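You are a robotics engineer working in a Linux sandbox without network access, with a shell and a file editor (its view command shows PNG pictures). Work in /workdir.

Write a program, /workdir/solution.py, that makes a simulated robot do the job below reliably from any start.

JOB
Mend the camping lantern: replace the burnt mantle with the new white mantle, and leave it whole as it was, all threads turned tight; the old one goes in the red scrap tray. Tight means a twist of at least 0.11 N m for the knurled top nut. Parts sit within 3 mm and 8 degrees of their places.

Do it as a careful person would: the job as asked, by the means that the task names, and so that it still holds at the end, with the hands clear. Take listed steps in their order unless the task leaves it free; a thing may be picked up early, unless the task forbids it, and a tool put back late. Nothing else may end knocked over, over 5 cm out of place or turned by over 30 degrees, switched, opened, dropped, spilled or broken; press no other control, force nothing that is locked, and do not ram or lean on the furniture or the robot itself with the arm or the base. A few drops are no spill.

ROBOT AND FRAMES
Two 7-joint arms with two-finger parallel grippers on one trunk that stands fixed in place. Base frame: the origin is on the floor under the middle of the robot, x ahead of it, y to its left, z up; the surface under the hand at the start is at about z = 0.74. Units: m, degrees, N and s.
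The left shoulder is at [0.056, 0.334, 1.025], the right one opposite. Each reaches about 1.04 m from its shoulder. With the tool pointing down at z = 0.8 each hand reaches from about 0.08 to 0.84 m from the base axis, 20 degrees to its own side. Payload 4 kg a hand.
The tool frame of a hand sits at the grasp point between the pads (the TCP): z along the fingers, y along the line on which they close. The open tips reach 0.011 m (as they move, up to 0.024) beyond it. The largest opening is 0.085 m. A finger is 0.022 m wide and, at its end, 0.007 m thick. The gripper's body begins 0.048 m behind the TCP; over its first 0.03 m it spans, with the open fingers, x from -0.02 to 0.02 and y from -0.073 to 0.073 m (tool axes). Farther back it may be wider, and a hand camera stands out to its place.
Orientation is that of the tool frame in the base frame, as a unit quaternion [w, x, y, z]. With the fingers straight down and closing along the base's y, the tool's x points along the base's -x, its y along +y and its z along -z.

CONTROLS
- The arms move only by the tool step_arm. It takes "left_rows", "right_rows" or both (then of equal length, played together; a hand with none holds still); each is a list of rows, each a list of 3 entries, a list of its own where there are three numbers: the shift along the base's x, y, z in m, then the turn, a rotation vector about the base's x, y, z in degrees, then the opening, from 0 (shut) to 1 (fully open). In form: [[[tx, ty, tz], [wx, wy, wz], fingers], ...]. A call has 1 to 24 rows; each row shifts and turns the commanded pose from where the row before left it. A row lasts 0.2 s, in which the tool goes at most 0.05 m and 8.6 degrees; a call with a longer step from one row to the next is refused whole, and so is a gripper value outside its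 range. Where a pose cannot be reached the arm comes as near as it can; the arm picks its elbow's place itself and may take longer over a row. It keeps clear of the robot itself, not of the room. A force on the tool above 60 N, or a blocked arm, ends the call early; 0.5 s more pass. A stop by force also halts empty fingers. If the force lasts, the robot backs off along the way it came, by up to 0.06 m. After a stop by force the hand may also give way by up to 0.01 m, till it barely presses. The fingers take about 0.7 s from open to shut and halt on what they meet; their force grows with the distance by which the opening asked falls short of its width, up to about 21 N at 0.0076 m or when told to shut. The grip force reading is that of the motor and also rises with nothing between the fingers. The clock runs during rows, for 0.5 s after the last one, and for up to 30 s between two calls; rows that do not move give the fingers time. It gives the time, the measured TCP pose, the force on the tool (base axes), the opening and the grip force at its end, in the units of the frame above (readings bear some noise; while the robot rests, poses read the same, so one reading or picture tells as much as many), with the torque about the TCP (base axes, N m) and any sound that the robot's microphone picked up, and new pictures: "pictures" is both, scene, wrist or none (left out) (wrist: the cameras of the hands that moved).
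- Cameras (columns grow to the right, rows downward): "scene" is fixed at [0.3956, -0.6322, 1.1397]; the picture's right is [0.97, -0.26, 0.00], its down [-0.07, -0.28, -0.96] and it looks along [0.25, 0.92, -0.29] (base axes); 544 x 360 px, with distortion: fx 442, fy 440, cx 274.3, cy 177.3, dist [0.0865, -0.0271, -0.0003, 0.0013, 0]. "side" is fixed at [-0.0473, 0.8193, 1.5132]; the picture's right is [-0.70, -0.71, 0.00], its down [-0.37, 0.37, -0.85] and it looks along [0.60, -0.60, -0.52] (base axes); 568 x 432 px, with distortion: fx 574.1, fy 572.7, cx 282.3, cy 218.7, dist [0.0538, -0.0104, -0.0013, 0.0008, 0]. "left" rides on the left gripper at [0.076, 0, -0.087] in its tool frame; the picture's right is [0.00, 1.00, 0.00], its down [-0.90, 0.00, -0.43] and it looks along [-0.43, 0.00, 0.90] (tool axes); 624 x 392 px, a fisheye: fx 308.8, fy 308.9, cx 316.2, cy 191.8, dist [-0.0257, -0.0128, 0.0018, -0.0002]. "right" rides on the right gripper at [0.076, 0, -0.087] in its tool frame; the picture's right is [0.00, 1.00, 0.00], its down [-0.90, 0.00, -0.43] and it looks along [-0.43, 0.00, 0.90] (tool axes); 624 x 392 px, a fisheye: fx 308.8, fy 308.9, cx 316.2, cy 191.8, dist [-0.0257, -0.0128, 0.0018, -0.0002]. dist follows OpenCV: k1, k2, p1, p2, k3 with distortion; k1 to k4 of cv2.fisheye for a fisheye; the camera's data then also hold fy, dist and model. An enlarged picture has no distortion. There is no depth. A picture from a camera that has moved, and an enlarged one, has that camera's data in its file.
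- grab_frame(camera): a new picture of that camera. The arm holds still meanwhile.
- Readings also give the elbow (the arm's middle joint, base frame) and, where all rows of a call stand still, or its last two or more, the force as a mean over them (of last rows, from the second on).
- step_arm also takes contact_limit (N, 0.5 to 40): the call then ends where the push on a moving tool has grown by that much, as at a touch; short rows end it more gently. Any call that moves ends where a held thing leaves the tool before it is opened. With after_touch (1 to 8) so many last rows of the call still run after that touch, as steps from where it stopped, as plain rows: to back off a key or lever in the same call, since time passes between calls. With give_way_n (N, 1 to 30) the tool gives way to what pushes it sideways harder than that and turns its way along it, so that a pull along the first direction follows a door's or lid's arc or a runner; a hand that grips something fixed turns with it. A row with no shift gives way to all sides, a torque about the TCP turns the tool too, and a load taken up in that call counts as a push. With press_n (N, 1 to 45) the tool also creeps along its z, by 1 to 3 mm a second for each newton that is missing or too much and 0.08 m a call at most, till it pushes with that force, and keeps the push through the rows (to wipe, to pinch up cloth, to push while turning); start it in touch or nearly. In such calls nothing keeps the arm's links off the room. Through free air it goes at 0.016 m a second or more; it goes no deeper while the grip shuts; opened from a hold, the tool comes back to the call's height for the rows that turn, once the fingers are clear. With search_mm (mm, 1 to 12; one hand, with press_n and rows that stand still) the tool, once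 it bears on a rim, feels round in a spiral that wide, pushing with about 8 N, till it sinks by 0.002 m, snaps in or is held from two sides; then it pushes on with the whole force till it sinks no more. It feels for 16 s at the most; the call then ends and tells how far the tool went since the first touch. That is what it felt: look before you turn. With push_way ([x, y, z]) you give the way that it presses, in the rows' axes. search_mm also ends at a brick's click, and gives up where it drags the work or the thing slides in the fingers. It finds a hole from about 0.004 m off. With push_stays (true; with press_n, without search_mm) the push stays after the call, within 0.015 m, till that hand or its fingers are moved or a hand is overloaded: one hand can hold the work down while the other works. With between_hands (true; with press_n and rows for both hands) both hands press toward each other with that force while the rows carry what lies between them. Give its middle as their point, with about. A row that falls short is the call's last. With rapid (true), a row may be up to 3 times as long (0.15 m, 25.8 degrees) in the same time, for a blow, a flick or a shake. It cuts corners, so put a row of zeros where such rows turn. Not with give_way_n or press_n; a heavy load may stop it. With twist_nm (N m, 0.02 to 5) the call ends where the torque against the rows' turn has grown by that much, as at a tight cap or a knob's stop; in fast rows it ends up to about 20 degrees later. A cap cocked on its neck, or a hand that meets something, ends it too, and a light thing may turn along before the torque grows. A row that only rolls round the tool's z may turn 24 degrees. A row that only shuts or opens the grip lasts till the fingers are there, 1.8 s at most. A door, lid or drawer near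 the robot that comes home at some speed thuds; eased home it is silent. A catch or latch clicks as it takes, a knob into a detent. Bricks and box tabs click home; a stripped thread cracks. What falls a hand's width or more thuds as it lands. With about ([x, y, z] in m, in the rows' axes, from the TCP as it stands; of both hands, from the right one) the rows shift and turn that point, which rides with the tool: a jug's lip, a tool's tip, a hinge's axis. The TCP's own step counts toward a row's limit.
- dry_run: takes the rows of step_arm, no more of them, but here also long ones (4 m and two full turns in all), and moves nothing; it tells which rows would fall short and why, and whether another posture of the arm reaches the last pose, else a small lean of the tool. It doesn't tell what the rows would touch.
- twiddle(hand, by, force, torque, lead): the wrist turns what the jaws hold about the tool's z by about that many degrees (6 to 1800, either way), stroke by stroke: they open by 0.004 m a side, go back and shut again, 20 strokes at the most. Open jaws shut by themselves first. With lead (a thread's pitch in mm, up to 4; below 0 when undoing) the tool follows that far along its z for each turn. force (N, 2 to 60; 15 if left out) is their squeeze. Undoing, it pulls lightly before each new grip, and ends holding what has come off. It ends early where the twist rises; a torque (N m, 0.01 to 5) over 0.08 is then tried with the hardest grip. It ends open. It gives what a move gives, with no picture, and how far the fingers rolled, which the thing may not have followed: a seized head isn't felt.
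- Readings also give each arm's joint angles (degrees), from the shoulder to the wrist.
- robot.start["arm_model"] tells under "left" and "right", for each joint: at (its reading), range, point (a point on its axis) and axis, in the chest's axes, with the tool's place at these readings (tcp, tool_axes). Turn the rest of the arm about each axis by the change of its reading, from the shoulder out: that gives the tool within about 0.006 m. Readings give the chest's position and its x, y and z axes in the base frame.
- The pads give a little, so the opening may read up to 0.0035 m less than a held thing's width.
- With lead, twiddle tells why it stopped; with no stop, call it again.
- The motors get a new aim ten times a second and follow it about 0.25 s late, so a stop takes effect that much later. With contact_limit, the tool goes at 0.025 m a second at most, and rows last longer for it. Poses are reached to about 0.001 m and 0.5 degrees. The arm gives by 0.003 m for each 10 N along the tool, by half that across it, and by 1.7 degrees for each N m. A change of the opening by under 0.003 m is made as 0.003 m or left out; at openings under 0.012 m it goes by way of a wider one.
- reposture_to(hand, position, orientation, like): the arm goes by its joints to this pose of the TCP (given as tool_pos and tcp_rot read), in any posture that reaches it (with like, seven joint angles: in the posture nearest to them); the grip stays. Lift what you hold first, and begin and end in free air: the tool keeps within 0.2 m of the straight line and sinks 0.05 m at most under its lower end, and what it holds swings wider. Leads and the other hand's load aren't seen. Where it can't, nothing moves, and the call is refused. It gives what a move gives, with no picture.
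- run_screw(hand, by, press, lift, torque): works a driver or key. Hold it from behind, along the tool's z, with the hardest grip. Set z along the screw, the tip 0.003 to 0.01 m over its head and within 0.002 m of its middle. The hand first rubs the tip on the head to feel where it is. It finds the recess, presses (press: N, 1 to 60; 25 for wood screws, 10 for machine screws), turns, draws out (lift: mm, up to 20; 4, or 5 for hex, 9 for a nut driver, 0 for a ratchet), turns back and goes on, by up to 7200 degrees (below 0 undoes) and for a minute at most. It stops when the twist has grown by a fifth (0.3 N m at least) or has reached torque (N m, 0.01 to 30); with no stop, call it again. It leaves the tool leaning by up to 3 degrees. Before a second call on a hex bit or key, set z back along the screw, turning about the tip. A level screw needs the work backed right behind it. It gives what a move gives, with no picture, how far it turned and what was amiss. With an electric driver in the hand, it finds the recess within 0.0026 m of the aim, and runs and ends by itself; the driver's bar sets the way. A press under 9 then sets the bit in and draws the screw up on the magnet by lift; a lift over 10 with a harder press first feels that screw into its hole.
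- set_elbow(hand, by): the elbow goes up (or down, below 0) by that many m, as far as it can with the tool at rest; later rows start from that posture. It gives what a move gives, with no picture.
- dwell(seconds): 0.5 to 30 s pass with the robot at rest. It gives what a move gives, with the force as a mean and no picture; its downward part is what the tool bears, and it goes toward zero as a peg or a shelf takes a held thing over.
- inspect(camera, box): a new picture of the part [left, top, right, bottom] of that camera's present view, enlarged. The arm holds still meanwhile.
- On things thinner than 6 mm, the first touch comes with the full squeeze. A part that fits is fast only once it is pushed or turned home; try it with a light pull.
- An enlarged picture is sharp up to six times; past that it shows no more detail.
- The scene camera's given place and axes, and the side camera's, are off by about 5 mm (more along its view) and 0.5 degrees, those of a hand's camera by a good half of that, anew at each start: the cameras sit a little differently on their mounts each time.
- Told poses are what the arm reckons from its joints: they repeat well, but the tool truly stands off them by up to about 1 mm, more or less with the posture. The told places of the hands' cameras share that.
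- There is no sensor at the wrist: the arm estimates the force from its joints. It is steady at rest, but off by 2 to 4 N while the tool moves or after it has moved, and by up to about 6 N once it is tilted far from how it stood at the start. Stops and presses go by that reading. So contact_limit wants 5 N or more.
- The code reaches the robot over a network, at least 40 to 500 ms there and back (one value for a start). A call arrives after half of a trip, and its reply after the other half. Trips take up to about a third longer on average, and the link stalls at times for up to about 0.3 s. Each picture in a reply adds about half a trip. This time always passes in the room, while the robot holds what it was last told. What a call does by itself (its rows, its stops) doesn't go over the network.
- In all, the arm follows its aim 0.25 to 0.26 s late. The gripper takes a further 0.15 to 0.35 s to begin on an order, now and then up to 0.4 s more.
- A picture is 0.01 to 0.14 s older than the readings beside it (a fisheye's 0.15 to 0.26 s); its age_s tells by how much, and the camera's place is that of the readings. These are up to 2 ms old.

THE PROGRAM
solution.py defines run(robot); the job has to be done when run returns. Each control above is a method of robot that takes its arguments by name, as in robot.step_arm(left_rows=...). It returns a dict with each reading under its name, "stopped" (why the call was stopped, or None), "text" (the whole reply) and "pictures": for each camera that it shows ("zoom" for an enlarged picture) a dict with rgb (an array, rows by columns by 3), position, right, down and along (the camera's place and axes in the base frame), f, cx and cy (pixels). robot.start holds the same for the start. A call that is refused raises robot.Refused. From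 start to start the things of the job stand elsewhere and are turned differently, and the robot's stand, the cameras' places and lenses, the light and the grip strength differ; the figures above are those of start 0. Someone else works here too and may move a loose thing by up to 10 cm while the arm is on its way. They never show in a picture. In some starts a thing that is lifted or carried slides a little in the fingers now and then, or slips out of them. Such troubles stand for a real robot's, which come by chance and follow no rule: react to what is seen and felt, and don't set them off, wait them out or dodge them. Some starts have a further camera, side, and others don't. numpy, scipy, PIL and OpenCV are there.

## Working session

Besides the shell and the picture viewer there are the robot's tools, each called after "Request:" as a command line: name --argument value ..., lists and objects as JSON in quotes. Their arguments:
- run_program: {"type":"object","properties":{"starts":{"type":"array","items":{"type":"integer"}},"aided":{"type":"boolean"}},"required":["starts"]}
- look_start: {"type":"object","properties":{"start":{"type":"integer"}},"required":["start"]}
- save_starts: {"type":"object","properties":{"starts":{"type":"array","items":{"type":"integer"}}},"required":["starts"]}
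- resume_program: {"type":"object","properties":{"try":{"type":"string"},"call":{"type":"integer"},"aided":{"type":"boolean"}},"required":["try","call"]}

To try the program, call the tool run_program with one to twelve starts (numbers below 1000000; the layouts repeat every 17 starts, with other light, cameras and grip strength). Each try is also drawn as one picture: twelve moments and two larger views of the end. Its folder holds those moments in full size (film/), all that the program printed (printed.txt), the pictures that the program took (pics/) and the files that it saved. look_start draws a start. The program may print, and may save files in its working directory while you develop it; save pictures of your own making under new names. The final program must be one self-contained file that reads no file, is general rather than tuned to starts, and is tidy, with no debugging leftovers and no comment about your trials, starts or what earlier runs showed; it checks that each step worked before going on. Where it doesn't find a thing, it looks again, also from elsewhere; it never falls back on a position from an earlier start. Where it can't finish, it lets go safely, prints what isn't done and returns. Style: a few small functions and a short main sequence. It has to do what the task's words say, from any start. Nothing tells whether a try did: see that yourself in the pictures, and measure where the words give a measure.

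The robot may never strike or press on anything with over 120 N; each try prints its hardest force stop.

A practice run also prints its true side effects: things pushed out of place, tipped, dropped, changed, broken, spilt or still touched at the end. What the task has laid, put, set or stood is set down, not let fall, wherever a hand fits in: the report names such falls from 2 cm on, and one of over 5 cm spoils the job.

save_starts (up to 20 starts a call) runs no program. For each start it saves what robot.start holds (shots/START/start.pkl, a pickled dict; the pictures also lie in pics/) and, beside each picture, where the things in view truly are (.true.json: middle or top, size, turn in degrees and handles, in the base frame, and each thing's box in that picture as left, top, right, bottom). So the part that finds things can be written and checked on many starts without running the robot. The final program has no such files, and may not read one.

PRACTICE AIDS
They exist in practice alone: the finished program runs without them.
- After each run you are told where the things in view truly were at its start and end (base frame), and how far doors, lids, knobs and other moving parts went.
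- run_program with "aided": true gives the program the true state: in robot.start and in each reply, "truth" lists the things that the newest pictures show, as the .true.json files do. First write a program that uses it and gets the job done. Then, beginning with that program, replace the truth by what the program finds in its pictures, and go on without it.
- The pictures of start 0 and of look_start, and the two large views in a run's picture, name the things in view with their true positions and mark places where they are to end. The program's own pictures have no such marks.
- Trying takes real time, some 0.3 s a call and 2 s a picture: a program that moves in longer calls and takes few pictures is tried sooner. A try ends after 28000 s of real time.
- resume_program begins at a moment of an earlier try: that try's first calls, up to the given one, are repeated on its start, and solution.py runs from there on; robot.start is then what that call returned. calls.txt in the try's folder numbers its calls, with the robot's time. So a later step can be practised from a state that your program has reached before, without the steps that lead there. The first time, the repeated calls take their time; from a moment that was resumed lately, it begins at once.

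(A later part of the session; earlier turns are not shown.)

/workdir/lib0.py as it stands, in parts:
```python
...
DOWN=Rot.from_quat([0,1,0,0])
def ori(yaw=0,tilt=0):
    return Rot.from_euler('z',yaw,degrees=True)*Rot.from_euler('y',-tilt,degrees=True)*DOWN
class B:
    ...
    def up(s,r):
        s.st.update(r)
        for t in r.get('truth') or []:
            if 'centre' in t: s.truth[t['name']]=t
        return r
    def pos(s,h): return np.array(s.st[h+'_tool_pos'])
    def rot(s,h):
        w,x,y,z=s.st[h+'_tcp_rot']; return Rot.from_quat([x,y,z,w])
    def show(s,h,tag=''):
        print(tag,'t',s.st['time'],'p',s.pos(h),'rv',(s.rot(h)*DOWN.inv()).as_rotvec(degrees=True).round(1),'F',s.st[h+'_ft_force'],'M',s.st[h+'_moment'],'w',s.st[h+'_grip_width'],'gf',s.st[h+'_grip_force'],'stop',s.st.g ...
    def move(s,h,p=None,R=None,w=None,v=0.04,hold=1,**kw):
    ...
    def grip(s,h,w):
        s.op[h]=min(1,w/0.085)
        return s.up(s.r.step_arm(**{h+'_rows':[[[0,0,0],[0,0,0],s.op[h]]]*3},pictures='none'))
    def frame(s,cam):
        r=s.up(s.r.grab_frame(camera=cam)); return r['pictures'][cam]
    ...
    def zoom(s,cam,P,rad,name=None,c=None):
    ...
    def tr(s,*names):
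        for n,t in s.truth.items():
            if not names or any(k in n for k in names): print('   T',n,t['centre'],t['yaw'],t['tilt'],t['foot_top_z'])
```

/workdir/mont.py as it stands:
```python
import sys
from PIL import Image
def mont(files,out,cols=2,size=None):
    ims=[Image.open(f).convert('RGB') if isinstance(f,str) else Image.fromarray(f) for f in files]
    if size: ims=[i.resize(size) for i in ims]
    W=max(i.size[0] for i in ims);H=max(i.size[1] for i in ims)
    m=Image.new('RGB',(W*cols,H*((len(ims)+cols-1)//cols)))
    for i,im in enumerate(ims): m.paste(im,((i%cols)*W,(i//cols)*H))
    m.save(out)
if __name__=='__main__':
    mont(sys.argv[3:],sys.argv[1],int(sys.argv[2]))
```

```bash
cd /workdir/runs/003_start0; head -30 printed.txt | cut -c1-200; cat calls.txt; python3 ../../mont.py ../../v/a.png 2 a1.png a2.png a3.png a4.png t0.png t3.png
```

```text
above t 2.2 p [0.6039 0.1595 0.9698] rv [0.1 0.  0. ] F [1.4, -1.0, -0.1] M [0.09, 0.35, -0.01] w 0.0451 gf 0.1 stop None
at t 4.6 p [0.6038 0.1602 0.9148] rv [0.1 0.  0. ] F [1.6, -0.2, -1.2] M [0.02, 0.4, 0.01] w 0.0451 gf 0.2 stop None
time: 7.3
left_tool_pos: [0.6041, 0.1604, 0.915]
left_tcp_rot: [0.0, 0.0, 1.0, -0.003]
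left_ft_force: [2.2, -2.0, -1.6]
left_mean force: [1.9, -1.66, -1.64]
left_moment: [0.09, 0.31, 0.03]
left_grip_width: 0.0216
left_grip_force: 21.0
left_joint angles: [-7.5, 52.4, -55.2, 69.2, 41.4, 77.8, 135.9]
left_elbow: [0.3859, 0.3811, 1.2849]
right_tool_pos: [0.4407, -0.1301, 1.0935]
right_tcp_rot: [0.0, 0.0, 1.0, 0.0]
right_ft_force: [0.5, 0.1, 0.9]
right_mean force: [0.46, 0.09, 0.89]
right_moment: [0.01, 0.01, 0.03]
right_grip_width: 0.0852
right_grip_force: 0.2
right_joint angles: [6.3, 18.8, -30.9, 77.8, 9.6, 86.0, 143.5]
right_elbow: [0.192, -0.3219, 1.4239]
left joints allow a turn about the tool's z of: [50.0, -360.0]
chest position: [0.0001, 0.0002, 1.0248]
chest axes: [[1.0, 0.0, 0.0], [0.0, 1.0, 0.0], [0.0, 0.0, 1.0]]
   T lantern base [0.604, 0.16, 0.818] -125.0 0 [0.74, 0.895]
   T white mantle [0.527, -0.077, 0.758] 105.0 0 [0.74, 0.776]
   T lantern globe [0.604, 0.16, 0.828] -125.0 0 [0.8, 0.856]
   T heat shield [0.604, 0.16, 0.86] -125.0 0 [0.85, 0.871]
   T lantern hood [0.604, 0.16, 0.876] -125.0 0 [0.864, 0.889]
   T knurled top nut [0.604, 0.16, 0.897] -125.0 0 [0.889, 0.905]
1 2.2 s step_arm
2 2.4 s grab_frame
3 2.7 s inspect
4 4.6 s step_arm
5 4.8 s grab_frame
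6 5.0 s inspect
7 7.3 s step_arm
8 7.5 s inspect
9 7.9 s grab_frame
10 8.1 s inspect
11 36.1 s twiddle
12 36.3 s inspect
13 76.1 s twiddle
14 76.3 s inspect
15 116.5 s twiddle
16 116.6 s inspect
17 156.6 s twiddle
18 156.7 s inspect
```

View /workdir/v/a.png

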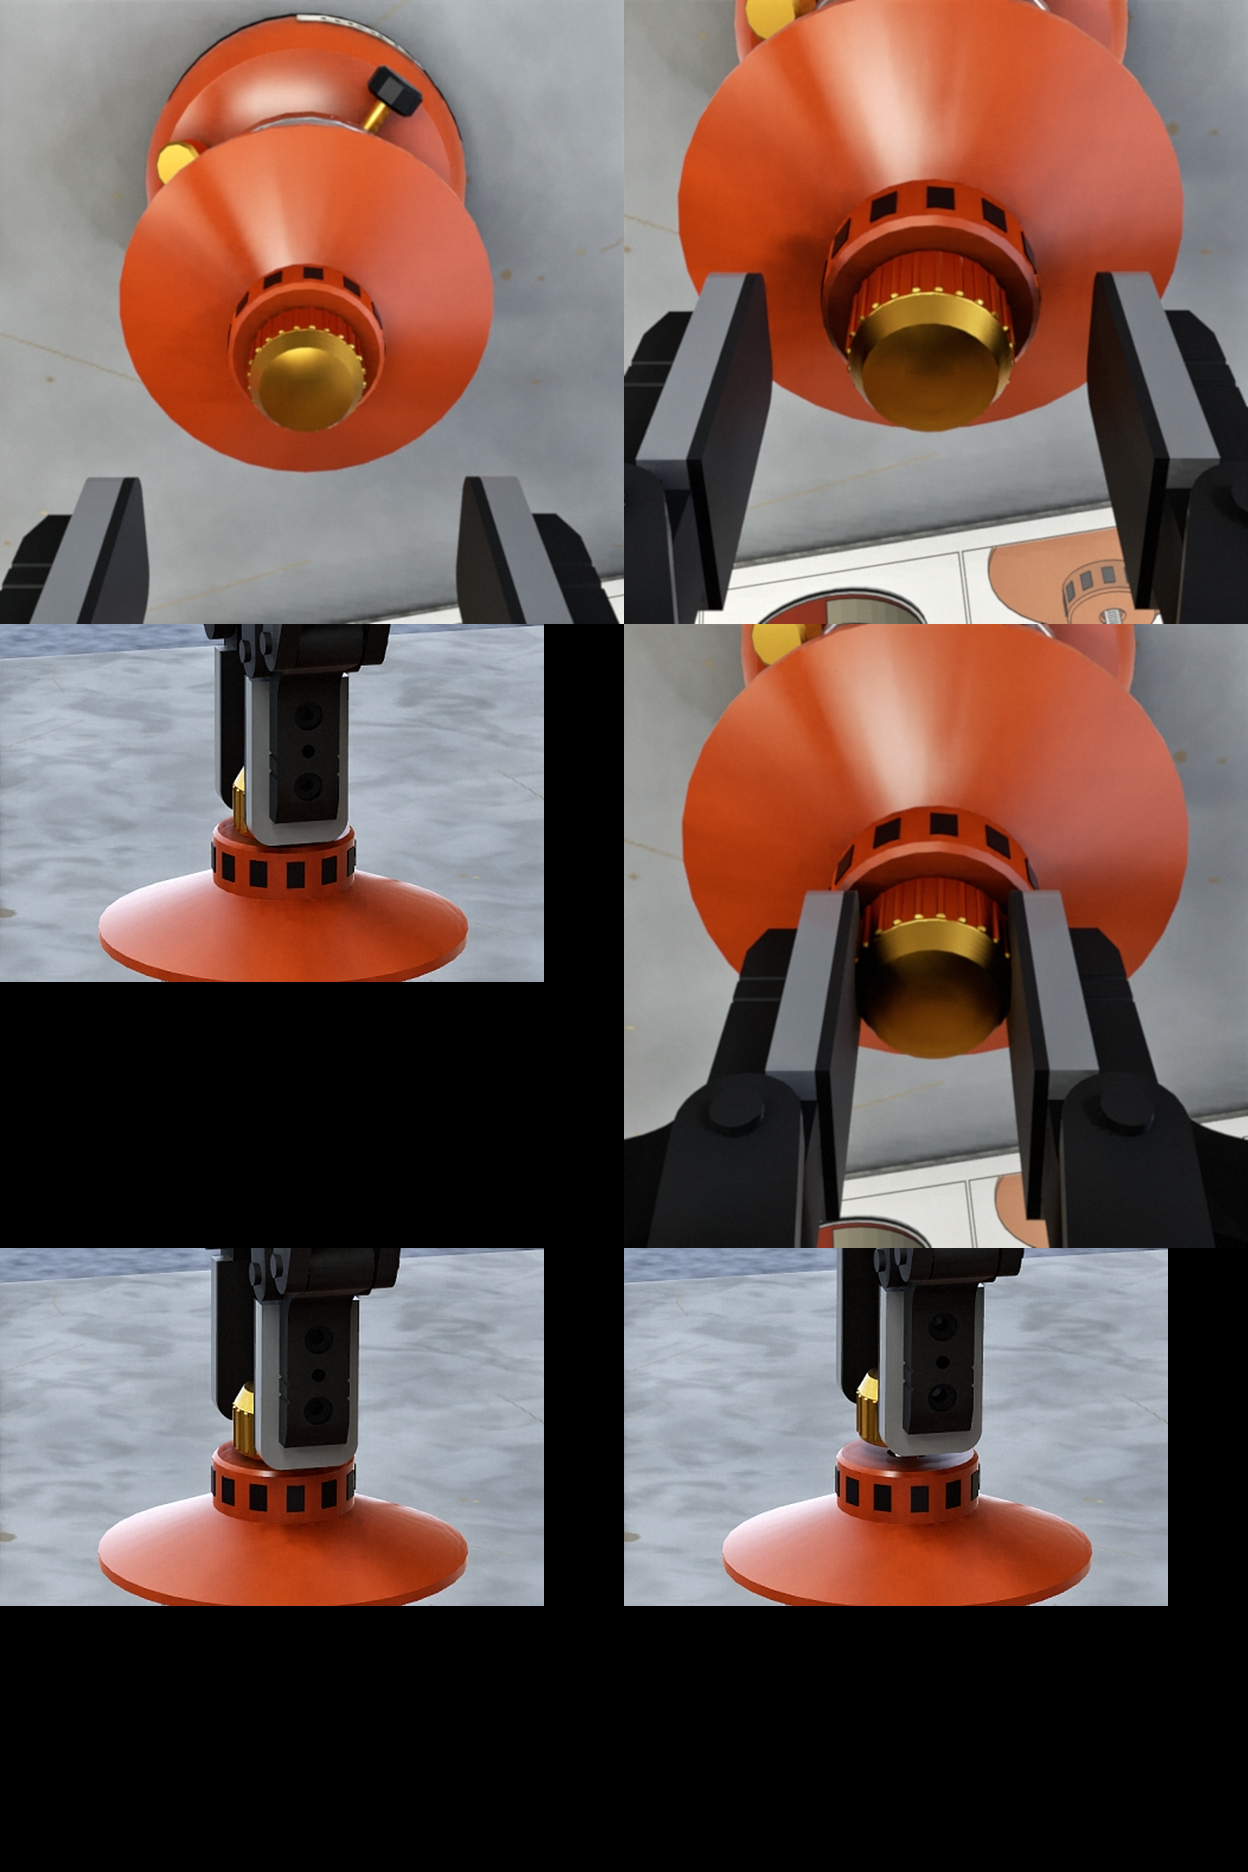

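```bash
cd /workdir; cat > e1.py <<'E'
def run(robot):
    b=B(robot); h='left'
    b.up(robot.dwell(seconds=0.5)); sc=b.frame('scene')
    L=np.array([0.604,0.160])
    def info(r): print([l for l in r['text'].split('\n') if not l.startswith(('left_','right_','chest'))])
    r=b.up(robot.twiddle(hand=h,by=-1400,lead=-1.0,force=20)); info(r); b.show(h,'tw')
    b.zoom('scene',[*L,0.89],0.04,'t0',sc); b.tr('nut','base','hood')
    b.grip(h,0); b.show(h)
    b.move(h,b.pos(h)+[0,0,0.03],v=0.01); b.show(h)
    b.zoom('scene',[*L,0.9],0.04,'t1',sc); b.tr('nut','base','hood')
    b.move(h,[*L,0.97],ori(90)); b.move(h,[*L,0.97],ori(0)); b.show(h)
    b.zoom(h,[*L,0.9],0.05,'h0')
    def put(xy,z,w):
        b.move(h,[*xy,0.97]); b.move(h,[*xy,z+0.01]); b.show(h,'pre')
        b.move(h,[*xy,z-0.004],v=0.002,contact_limit=5); b.show(h,'down')
        b.grip(h,w); b.move(h,[*xy,0.85]); 
    put([0.45,0.05],0.74+0.025,0.045)
    b.zoom(h,[0.45,0.05,0.75],0.04,'p0'); b.tr('nut')
    b.move(h,[0.45,0.05,0.97]); b.move(h,[*L,0.97],w=0.05)
    b.zoom(h,[*L,0.88],0.05,'a1')
    b.move(h,[*L,0.903],v=0.02); b.grip(h,0); b.show(h,'hood')
    b.zoom('scene',[*L,0.88],0.04,'g1',sc)
    b.move(h,[*L,0.97],v=0.01); b.show(h)
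    b.zoom('scene',[*L,0.9],0.07,'l1',sc); b.zoom(h,[*L,0.93],0.06,'h1'); b.tr()
    put([0.45,0.16],0.903-0.124,0.05)
    b.zoom(h,[0.45,0.16,0.75],0.05,'p1'); b.tr('hood')
    b.move(h,[0.45,0.16,0.97]); b.move(h,[*L,0.95],w=0.05)
    b.zoom(h,[*L,0.87],0.04,'a2'); b.zoom('scene',[*L,0.87],0.03,'s2',sc)
E
cat lib0.py e1.py > solution.py
```

```text
(no output)
```

Request:
resume_program --try "003_start0" --call 17 --aided true

```text
start 0: the program ran to its end; ended at 259 s after 41 calls; force stops 0; side effects: none; picture: runs/004_start0/film.png
truly, at the start (base frame, m): lantern base middle [0.604, 0.16, 0.818], turned -125.0 degrees; white mantle middle [0.527, -0.077, 0.758], turned 105.0 degrees; lantern globe middle [0.604, 0.16, 0.828], turned -125.0 degrees; heat shield middle [0.604, 0.16, 0.86], turned -125.0 degrees; lantern hood middle [0.604, 0.16, 0.876], turned -125.0 degrees; knurled top nut middle [0.604, 0.16, 0.897], turned -125.0 degrees; burnt mantle middle [0.604, 0.16, 0.824], turned -125.0 degrees; red scrap tray top [0.69, -0.07, 0.744], turned -90.0 degrees; red scrap tray middle [0.69, -0.07, 0.752], turned -90.0 degrees
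truly, at the end (base frame, m): lantern base middle [0.605, 0.159, 0.818], turned -123.0 degrees; white mantle middle [0.527, -0.077, 0.758], turned 105.0 degrees; lantern globe middle [0.606, 0.158, 0.828], turned -124.0 degrees; heat shield middle [0.606, 0.159, 0.86], turned -125.0 degrees; lantern hood middle [0.45, 0.159, 0.752], turned -112.0 degrees; knurled top nut middle [0.45, 0.16, 0.773], turned -114.0 degrees; burnt mantle middle [0.605, 0.159, 0.824], turned -125.0 degrees; red scrap tray top [0.69, -0.07, 0.744], turned -90.0 degrees; lantern leaflet middle [0.9, 0.19, 0.873], turned -77.0 degrees; red scrap tray middle [0.69, -0.07, 0.752], turned -90.0 degrees
 -125.0 0 [0.864, 0.889]
   T knurled top nut [0.604, 0.16, 0.908] -123.0 1 [0.9, 0.916]
 t 217.0 p [0.6044 0.1602 0.9263] rv [  0.3   0.6 -10.9] F [0.4, -1.2, -2.4] M [0.06, 0.16, 0.07] w 0.0216 gf 21.0 stop None
 t 218.4 p [0.6042 0.161  0.9567] rv [  0.3   0.5 -10.8] F [2.0, -1.8, -1.8] M [0.33, 0.34, -0.07] w 0.0 gf 17.0 stop stopped in row 5 (left hand): the held thing left the tool; the commanded pose is now the measured one
   T lantern base [0.604, 0.16, 0.818] -125.0 0 [0.74, 0.895]
   T lantern hood [0.604, 0.159, 0.876] -125.0 0 [0.864, 0.889]
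   T knurled top nut [0.604, 0.16, 0.903] -118.0 0 [0.895, 0.911]
 t 222.6 p [0.604  0.1596 0.9705] rv [-0.2  0.3  0. ] F [1.0, 0.1, -1.7] M [-0.03, 0.29, -0.04] w 0.0 gf 16.1 stop None
pre t 227.2 p [0.4495 0.0501 0.7749] rv [-0.1  0.3  0. ] F [1.5, -1.8, 0.3] M [0.13, 0.29, 0.15] w 0.0 gf 17.1 stop None
down t 229.6 p [0.4507 0.0506 0.7639] rv [-0.1  0.3  0.1] F [0.6, -1.7, -0.4] M [0.11, 0.09, 0.07] w 0.0 gf 16.1 stop stopped in row 8 (left hand): the force on the tool changed by as much as was asked; the commanded pose now lies on the row's line, as far along as the tool got
   T knurled top nut [0.604, 0.16, 0.903] -118.0 0 [0.895, 0.911]
hood t 241.3 p [0.604  0.1593 0.9034] rv [-0.1  0.2  0.1] F [2.7, 0.1, 0.2] M [0.12, 0.37, 0.01] w 0.0312 gf 20.9 stop None
 t 244.0 p [0.6041 0.1604 0.9699] rv [-0.2  0.2  0.1] F [2.2, -0.5, -2.5] M [0.07, 0.34, -0.11] w 0.0295 gf 20.9 stop None
   T lantern base [0.605, 0.159, 0.818] -123.0 0 [0.74, 0.895]
   T white mantle [0.527, -0.077, 0.758] 105.0 0 [0.74, 0.776]
   T lantern globe [0.606, 0.158, 0.828] -124.0 0 [0.8, 0.856]
   T heat shield [0.606, 0.159, 0.86] -125.0 0 [0.85, 0.871]
   T lantern hood [0.605, 0.159, 0.94] -111.0 0 [0.928, 0.953]
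   T knurled top nut [0.604, 0.16, 0.961] -114.0 0 [0.953, 0.969]
   T burnt mantle [0.605, 0.159, 0.824] -125.0 0 [0.806, 0.842]
   T red scrap tray [0.69, -0.07, 0.752] -90.0 0 [0.74, 0.764]
   T lantern leaflet [0.9, 0.19, 0.873] -77.0 0 [0.74, 1.005]
pre t 248.8 p [0.45   0.1598 0.7886] rv [-0.2  0.3  0. ] F [0.9, -0.2, -3.8] M [-0.11, 0.26, -0.02] w 0.0295 gf 20.0 stop None
down t 250.7 p [0.45   0.1598 0.7816] rv [-0.1  0.3  0. ] F [2.2, 1.1, -0.1] M [-0.26, 0.45, -0.02] w 0.0295 gf 21.1 stop stopped in row 6 (left hand): the force on the tool changed by as much as was asked; the commanded pose now lies on the row's line, as far along as the tool got
   T lantern hood [0.45, 0.159, 0.752] -112.0 0 [0.74, 0.765]
```

```bash
cd /workdir/runs/004_start0; head -6 printed.txt | cut -c1-400; python3 -c "
import sys; sys.path.insert(0,'/workdir')
from mont import mont
mont([f+'.png' for f in 't0 t1 g1 l1 s2'.split()],'/workdir/v/a.png',3)
mont([f+'.png' for f in 'h1 p1 a2'.split()],'/workdir/v/b.png',3)"
```

```text
['time: 215.2', 'fingers rolled: -710.0', 'strokes: 5', 'stopped: it has come off its thread and is still held']
tw t 215.2 p [0.6045 0.1602 0.9264] rv [  0.3   0.6 -10.9] F [0.4, -1.2, -2.5] M [0.06, 0.16, 0.06] w 0.0216 gf 20.4 stop it has come off its thread and is still held
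   T lantern base [0.604, 0.159, 0.818] -125.0 0 [0.74, 0.895]
   T lantern hood [0.604, 0.159, 0.876] -125.0 0 [0.864, 0.889]
   T knurled top nut [0.604, 0.16, 0.908] -123.0 1 [0.9, 0.916]
 t 217.0 p [0.6044 0.1602 0.9263] rv [  0.3   0.6 -10.9] F [0.4, -1.2, -2.4] M [0.06, 0.16, 0.07] w 0.0216 gf 21.0 stop None
```

View /workdir/v/a.png

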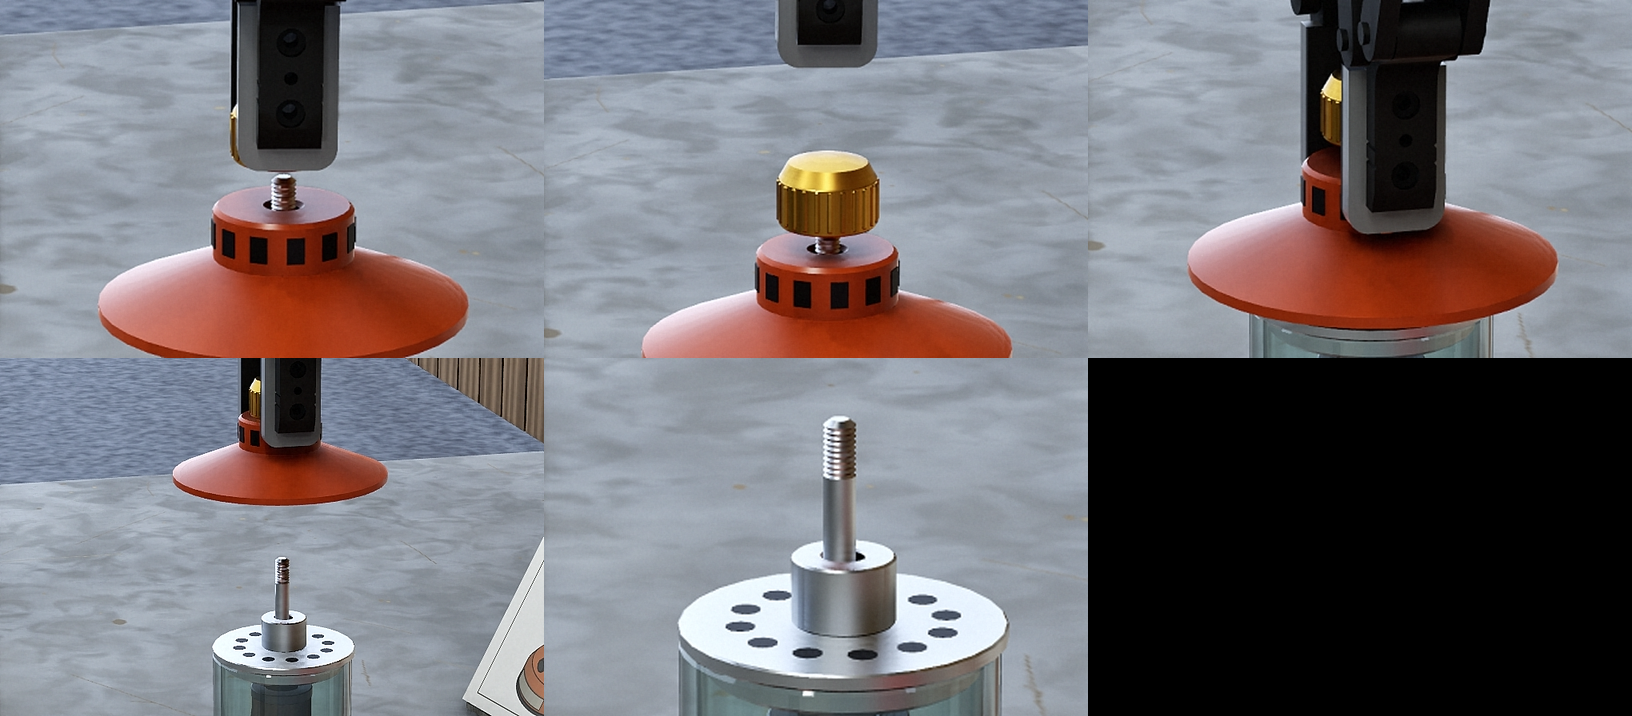

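View /workdir/v/b.png

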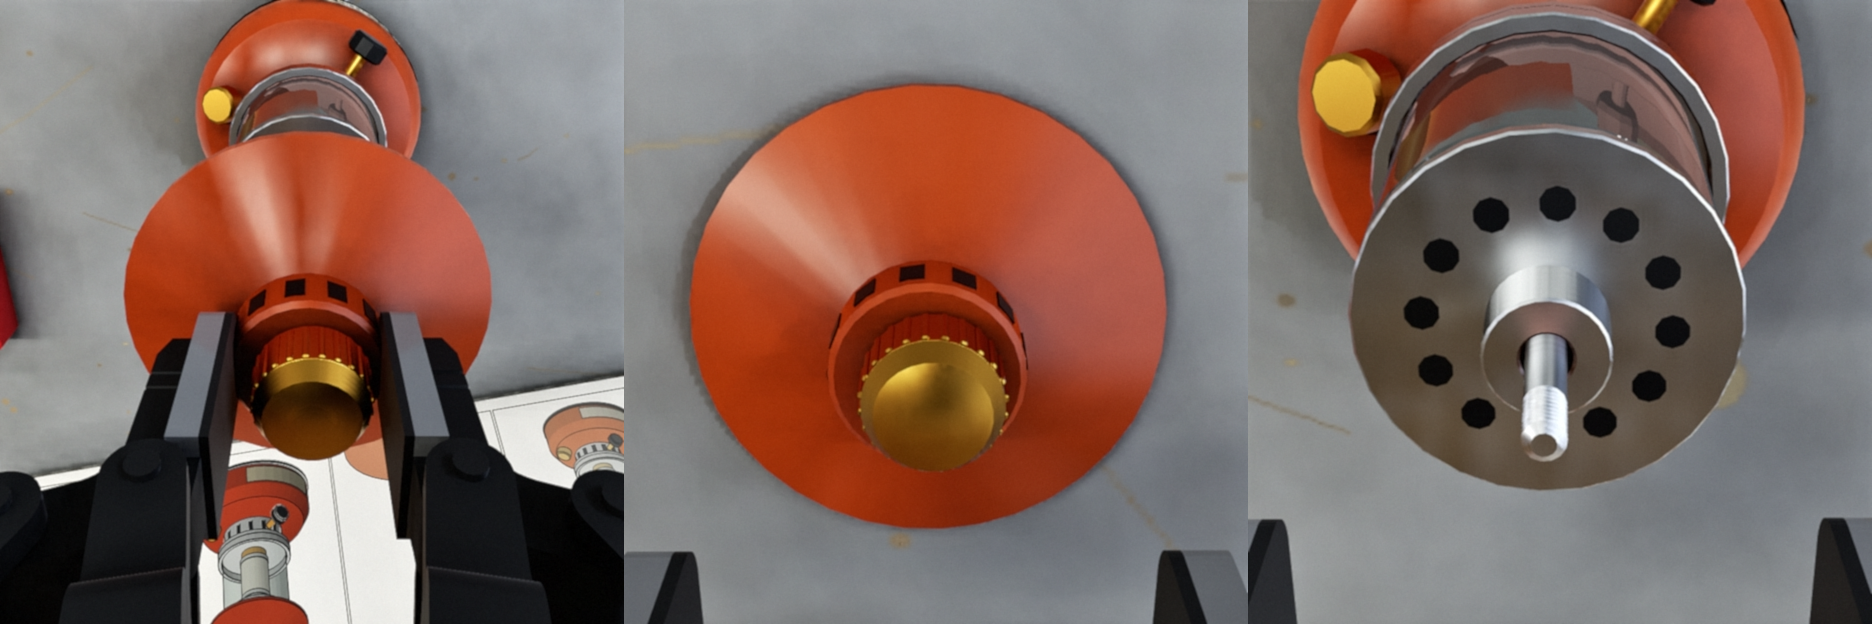

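```bash
cd /workdir; cat > e1.py <<'E'
import pickle,copy
def run(robot):
    b=B(robot); h='left'; rec=[]
    sc=robot.start['pictures']['scene']
    def info(r): print([l for l in r['text'].split('\n') if not l.startswith(('left_','right_','chest'))])
    def Z(cam,P,rad,tag):
        p=b.zoom(cam,P,rad,None,sc if cam=='scene' else None)
        rec.append(dict(tag=tag,cam=cam,pic=p,pos=b.pos(h),quat=b.st[h+'_tcp_rot'],w=b.st[h+'_grip_width'],truth=copy.deepcopy(b.truth)))
        pickle.dump(rec,open('rec.pkl','wb'))
    def C(n): return np.array([t for k,t in b.truth.items() if n in k][0]['centre'])
    b.move('right',[0.33,-0.36,1.1])
    L=C('base')[:2]
    b.move(h,[*L,0.95],ori(),w=0.06); L=C('base')[:2]
    for yaw in (0,90,180,90):
        b.move(h,[*L,0.95],ori(yaw)); b.show(h,'cal'); Z(h,[*L,0.87],0.055,'cal')
    b.move(h,[*L,0.95],ori(0),w=0.032); L=C('base')[:2]
    b.move(h,[*L,0.9145],ori(),v=0.02); b.show(h,'at')
    for i in range(6):
        b.grip(h,0)
        r=b.up(robot.step_arm(left_rows=[[[0,0,0.001*24/360],[0,0,24],0]]*12,pictures='none',rapid=True)); b.show(h,'st'); 
        b.grip(h,0.032)
        r=b.up(robot.step_arm(left_rows=[[[0,0,0],[0,0,-24],0.032/0.085]]*12,pictures='none')); b.show(h,'bk')
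    Z('scene',[*L,0.89],0.04,'unscrewed'); b.tr('nut','base')
    r=b.up(robot.twiddle(hand=h,by=-900,lead=-1.0,force=20)); info(r); b.show(h,'tw'); b.op[h]=0
    obst=[C('white')[:2],L]+([C('tray')[:2]] if any('tray' in k for k in b.truth) else [])
    def spot():
        c=[np.array([x,y]) for x in np.arange(0.3,0.62,0.01) for y in np.arange(-0.05,0.5,0.01)]
        c=[p for p in c if min(np.linalg.norm(p-o) for o in obst)>0.125]
        p=min(c,key=lambda p:np.linalg.norm(p-L)); obst.append(p); return p
    def yawto(y):
        cur=(b.rot(h)*DOWN.inv()).as_rotvec(degrees=True)[2]
        if cur<-60: b.move(h,None,ori(150))
        if cur<-60 or cur>120: b.move(h,None,ori(75))
        b.move(h,None,ori(y))
    def held(): return b.st[h+'_grip_width']>0.01
    for name,zt,w,foot,up in [('nut',0.9205,0.04,0.895,0.945),('hood',0.9025,0.05,0.864,0.945),('shield',0.8845,0.04,0.85,0.945),('globe',0.856,0.075,0.8,0.962),('burnt',0.854,0.045,0.806,0.955)]:
        for k in range(3):
            if name!='nut' or k:
                L=C('base')[:2]
                b.move(h,[*L,0.95],ori(),w=w); Z(h,[*L,foot+0.02],0.055,name+'_on'); L=C('base')[:2]
                if np.linalg.norm(C(name)[:2]-L)>0.005: print('LOST',name); break
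                Z('scene',[*L,foot+0.02],0.04,name+'_on')
                b.move(h,[*L,zt],v=0.02); b.grip(h,0); b.show(h,name+' grip'); Z(h,[*L,foot+0.02],0.05,name+'_gripped'); b.tr(name,'base')
            p=b.pos(h); b.move(h,[p[0],p[1],up],v=0.01); b.show(h,name+' lifted'); 
            Z('scene',[*L,0.91],0.06,name+'_lifted'); b.tr(name,'base')
            if held(): break
        if not held(): continue
        yawto(0)
        Z(h,b.pos(h)-[0,0,0.03],0.05,name+'_held'); b.tr(name)
        xy=spot(); z=zt-foot+0.74
        b.move(h,[*xy,up]); b.show(h,'over'); b.move(h,[*xy,z+0.008]); b.show(h,'pre')
        if held():
            Z(h,b.pos(h)-[0,0,0.03],0.05,name+'_held2'); b.tr(name)
            b.move(h,[*xy,z-0.004],v=0.002,contact_limit=5); b.show(h,'down')
        b.grip(h,w); b.move(h,[*xy,0.84]); Z(h,[*xy,0.755],0.05,name+'_table'); b.tr(name)
        Z('scene',[*xy,0.755],0.03,name+'_table')
        b.move(h,[*xy,0.95])
    b.move(h,[*L,0.95],ori()); Z(h,[*L,0.83],0.07,'bare'); Z(h,[*L,0.89],0.02,'bare_tip'); Z('scene',[*L,0.82],0.04,'bare');Z('scene',[*L,0.83],0.09,'bare2')
    M=C('white')[:2]; b.move(h,[*M,0.95]); M=C('white')[:2]; b.move(h,[*M,0.84],w=0.045); Z(h,[*M,0.76],0.04,'white_table')
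    M=C('white')[:2]; b.move(h,[*M,0.788]); b.grip(h,0); b.show(h,'white'); b.move(h,[*M,0.85],v=0.01); b.show(h,'white');Z(h,b.pos(h)-[0,0,0.03],0.04,'white_held'); b.tr('white')
    b.move(h,[*M,0.789],v=0.01); b.grip(h,0.045); b.move(h,[*M,0.9])
E
cat lib0.py e1.py > solution.py
```

```text
(no output)
```

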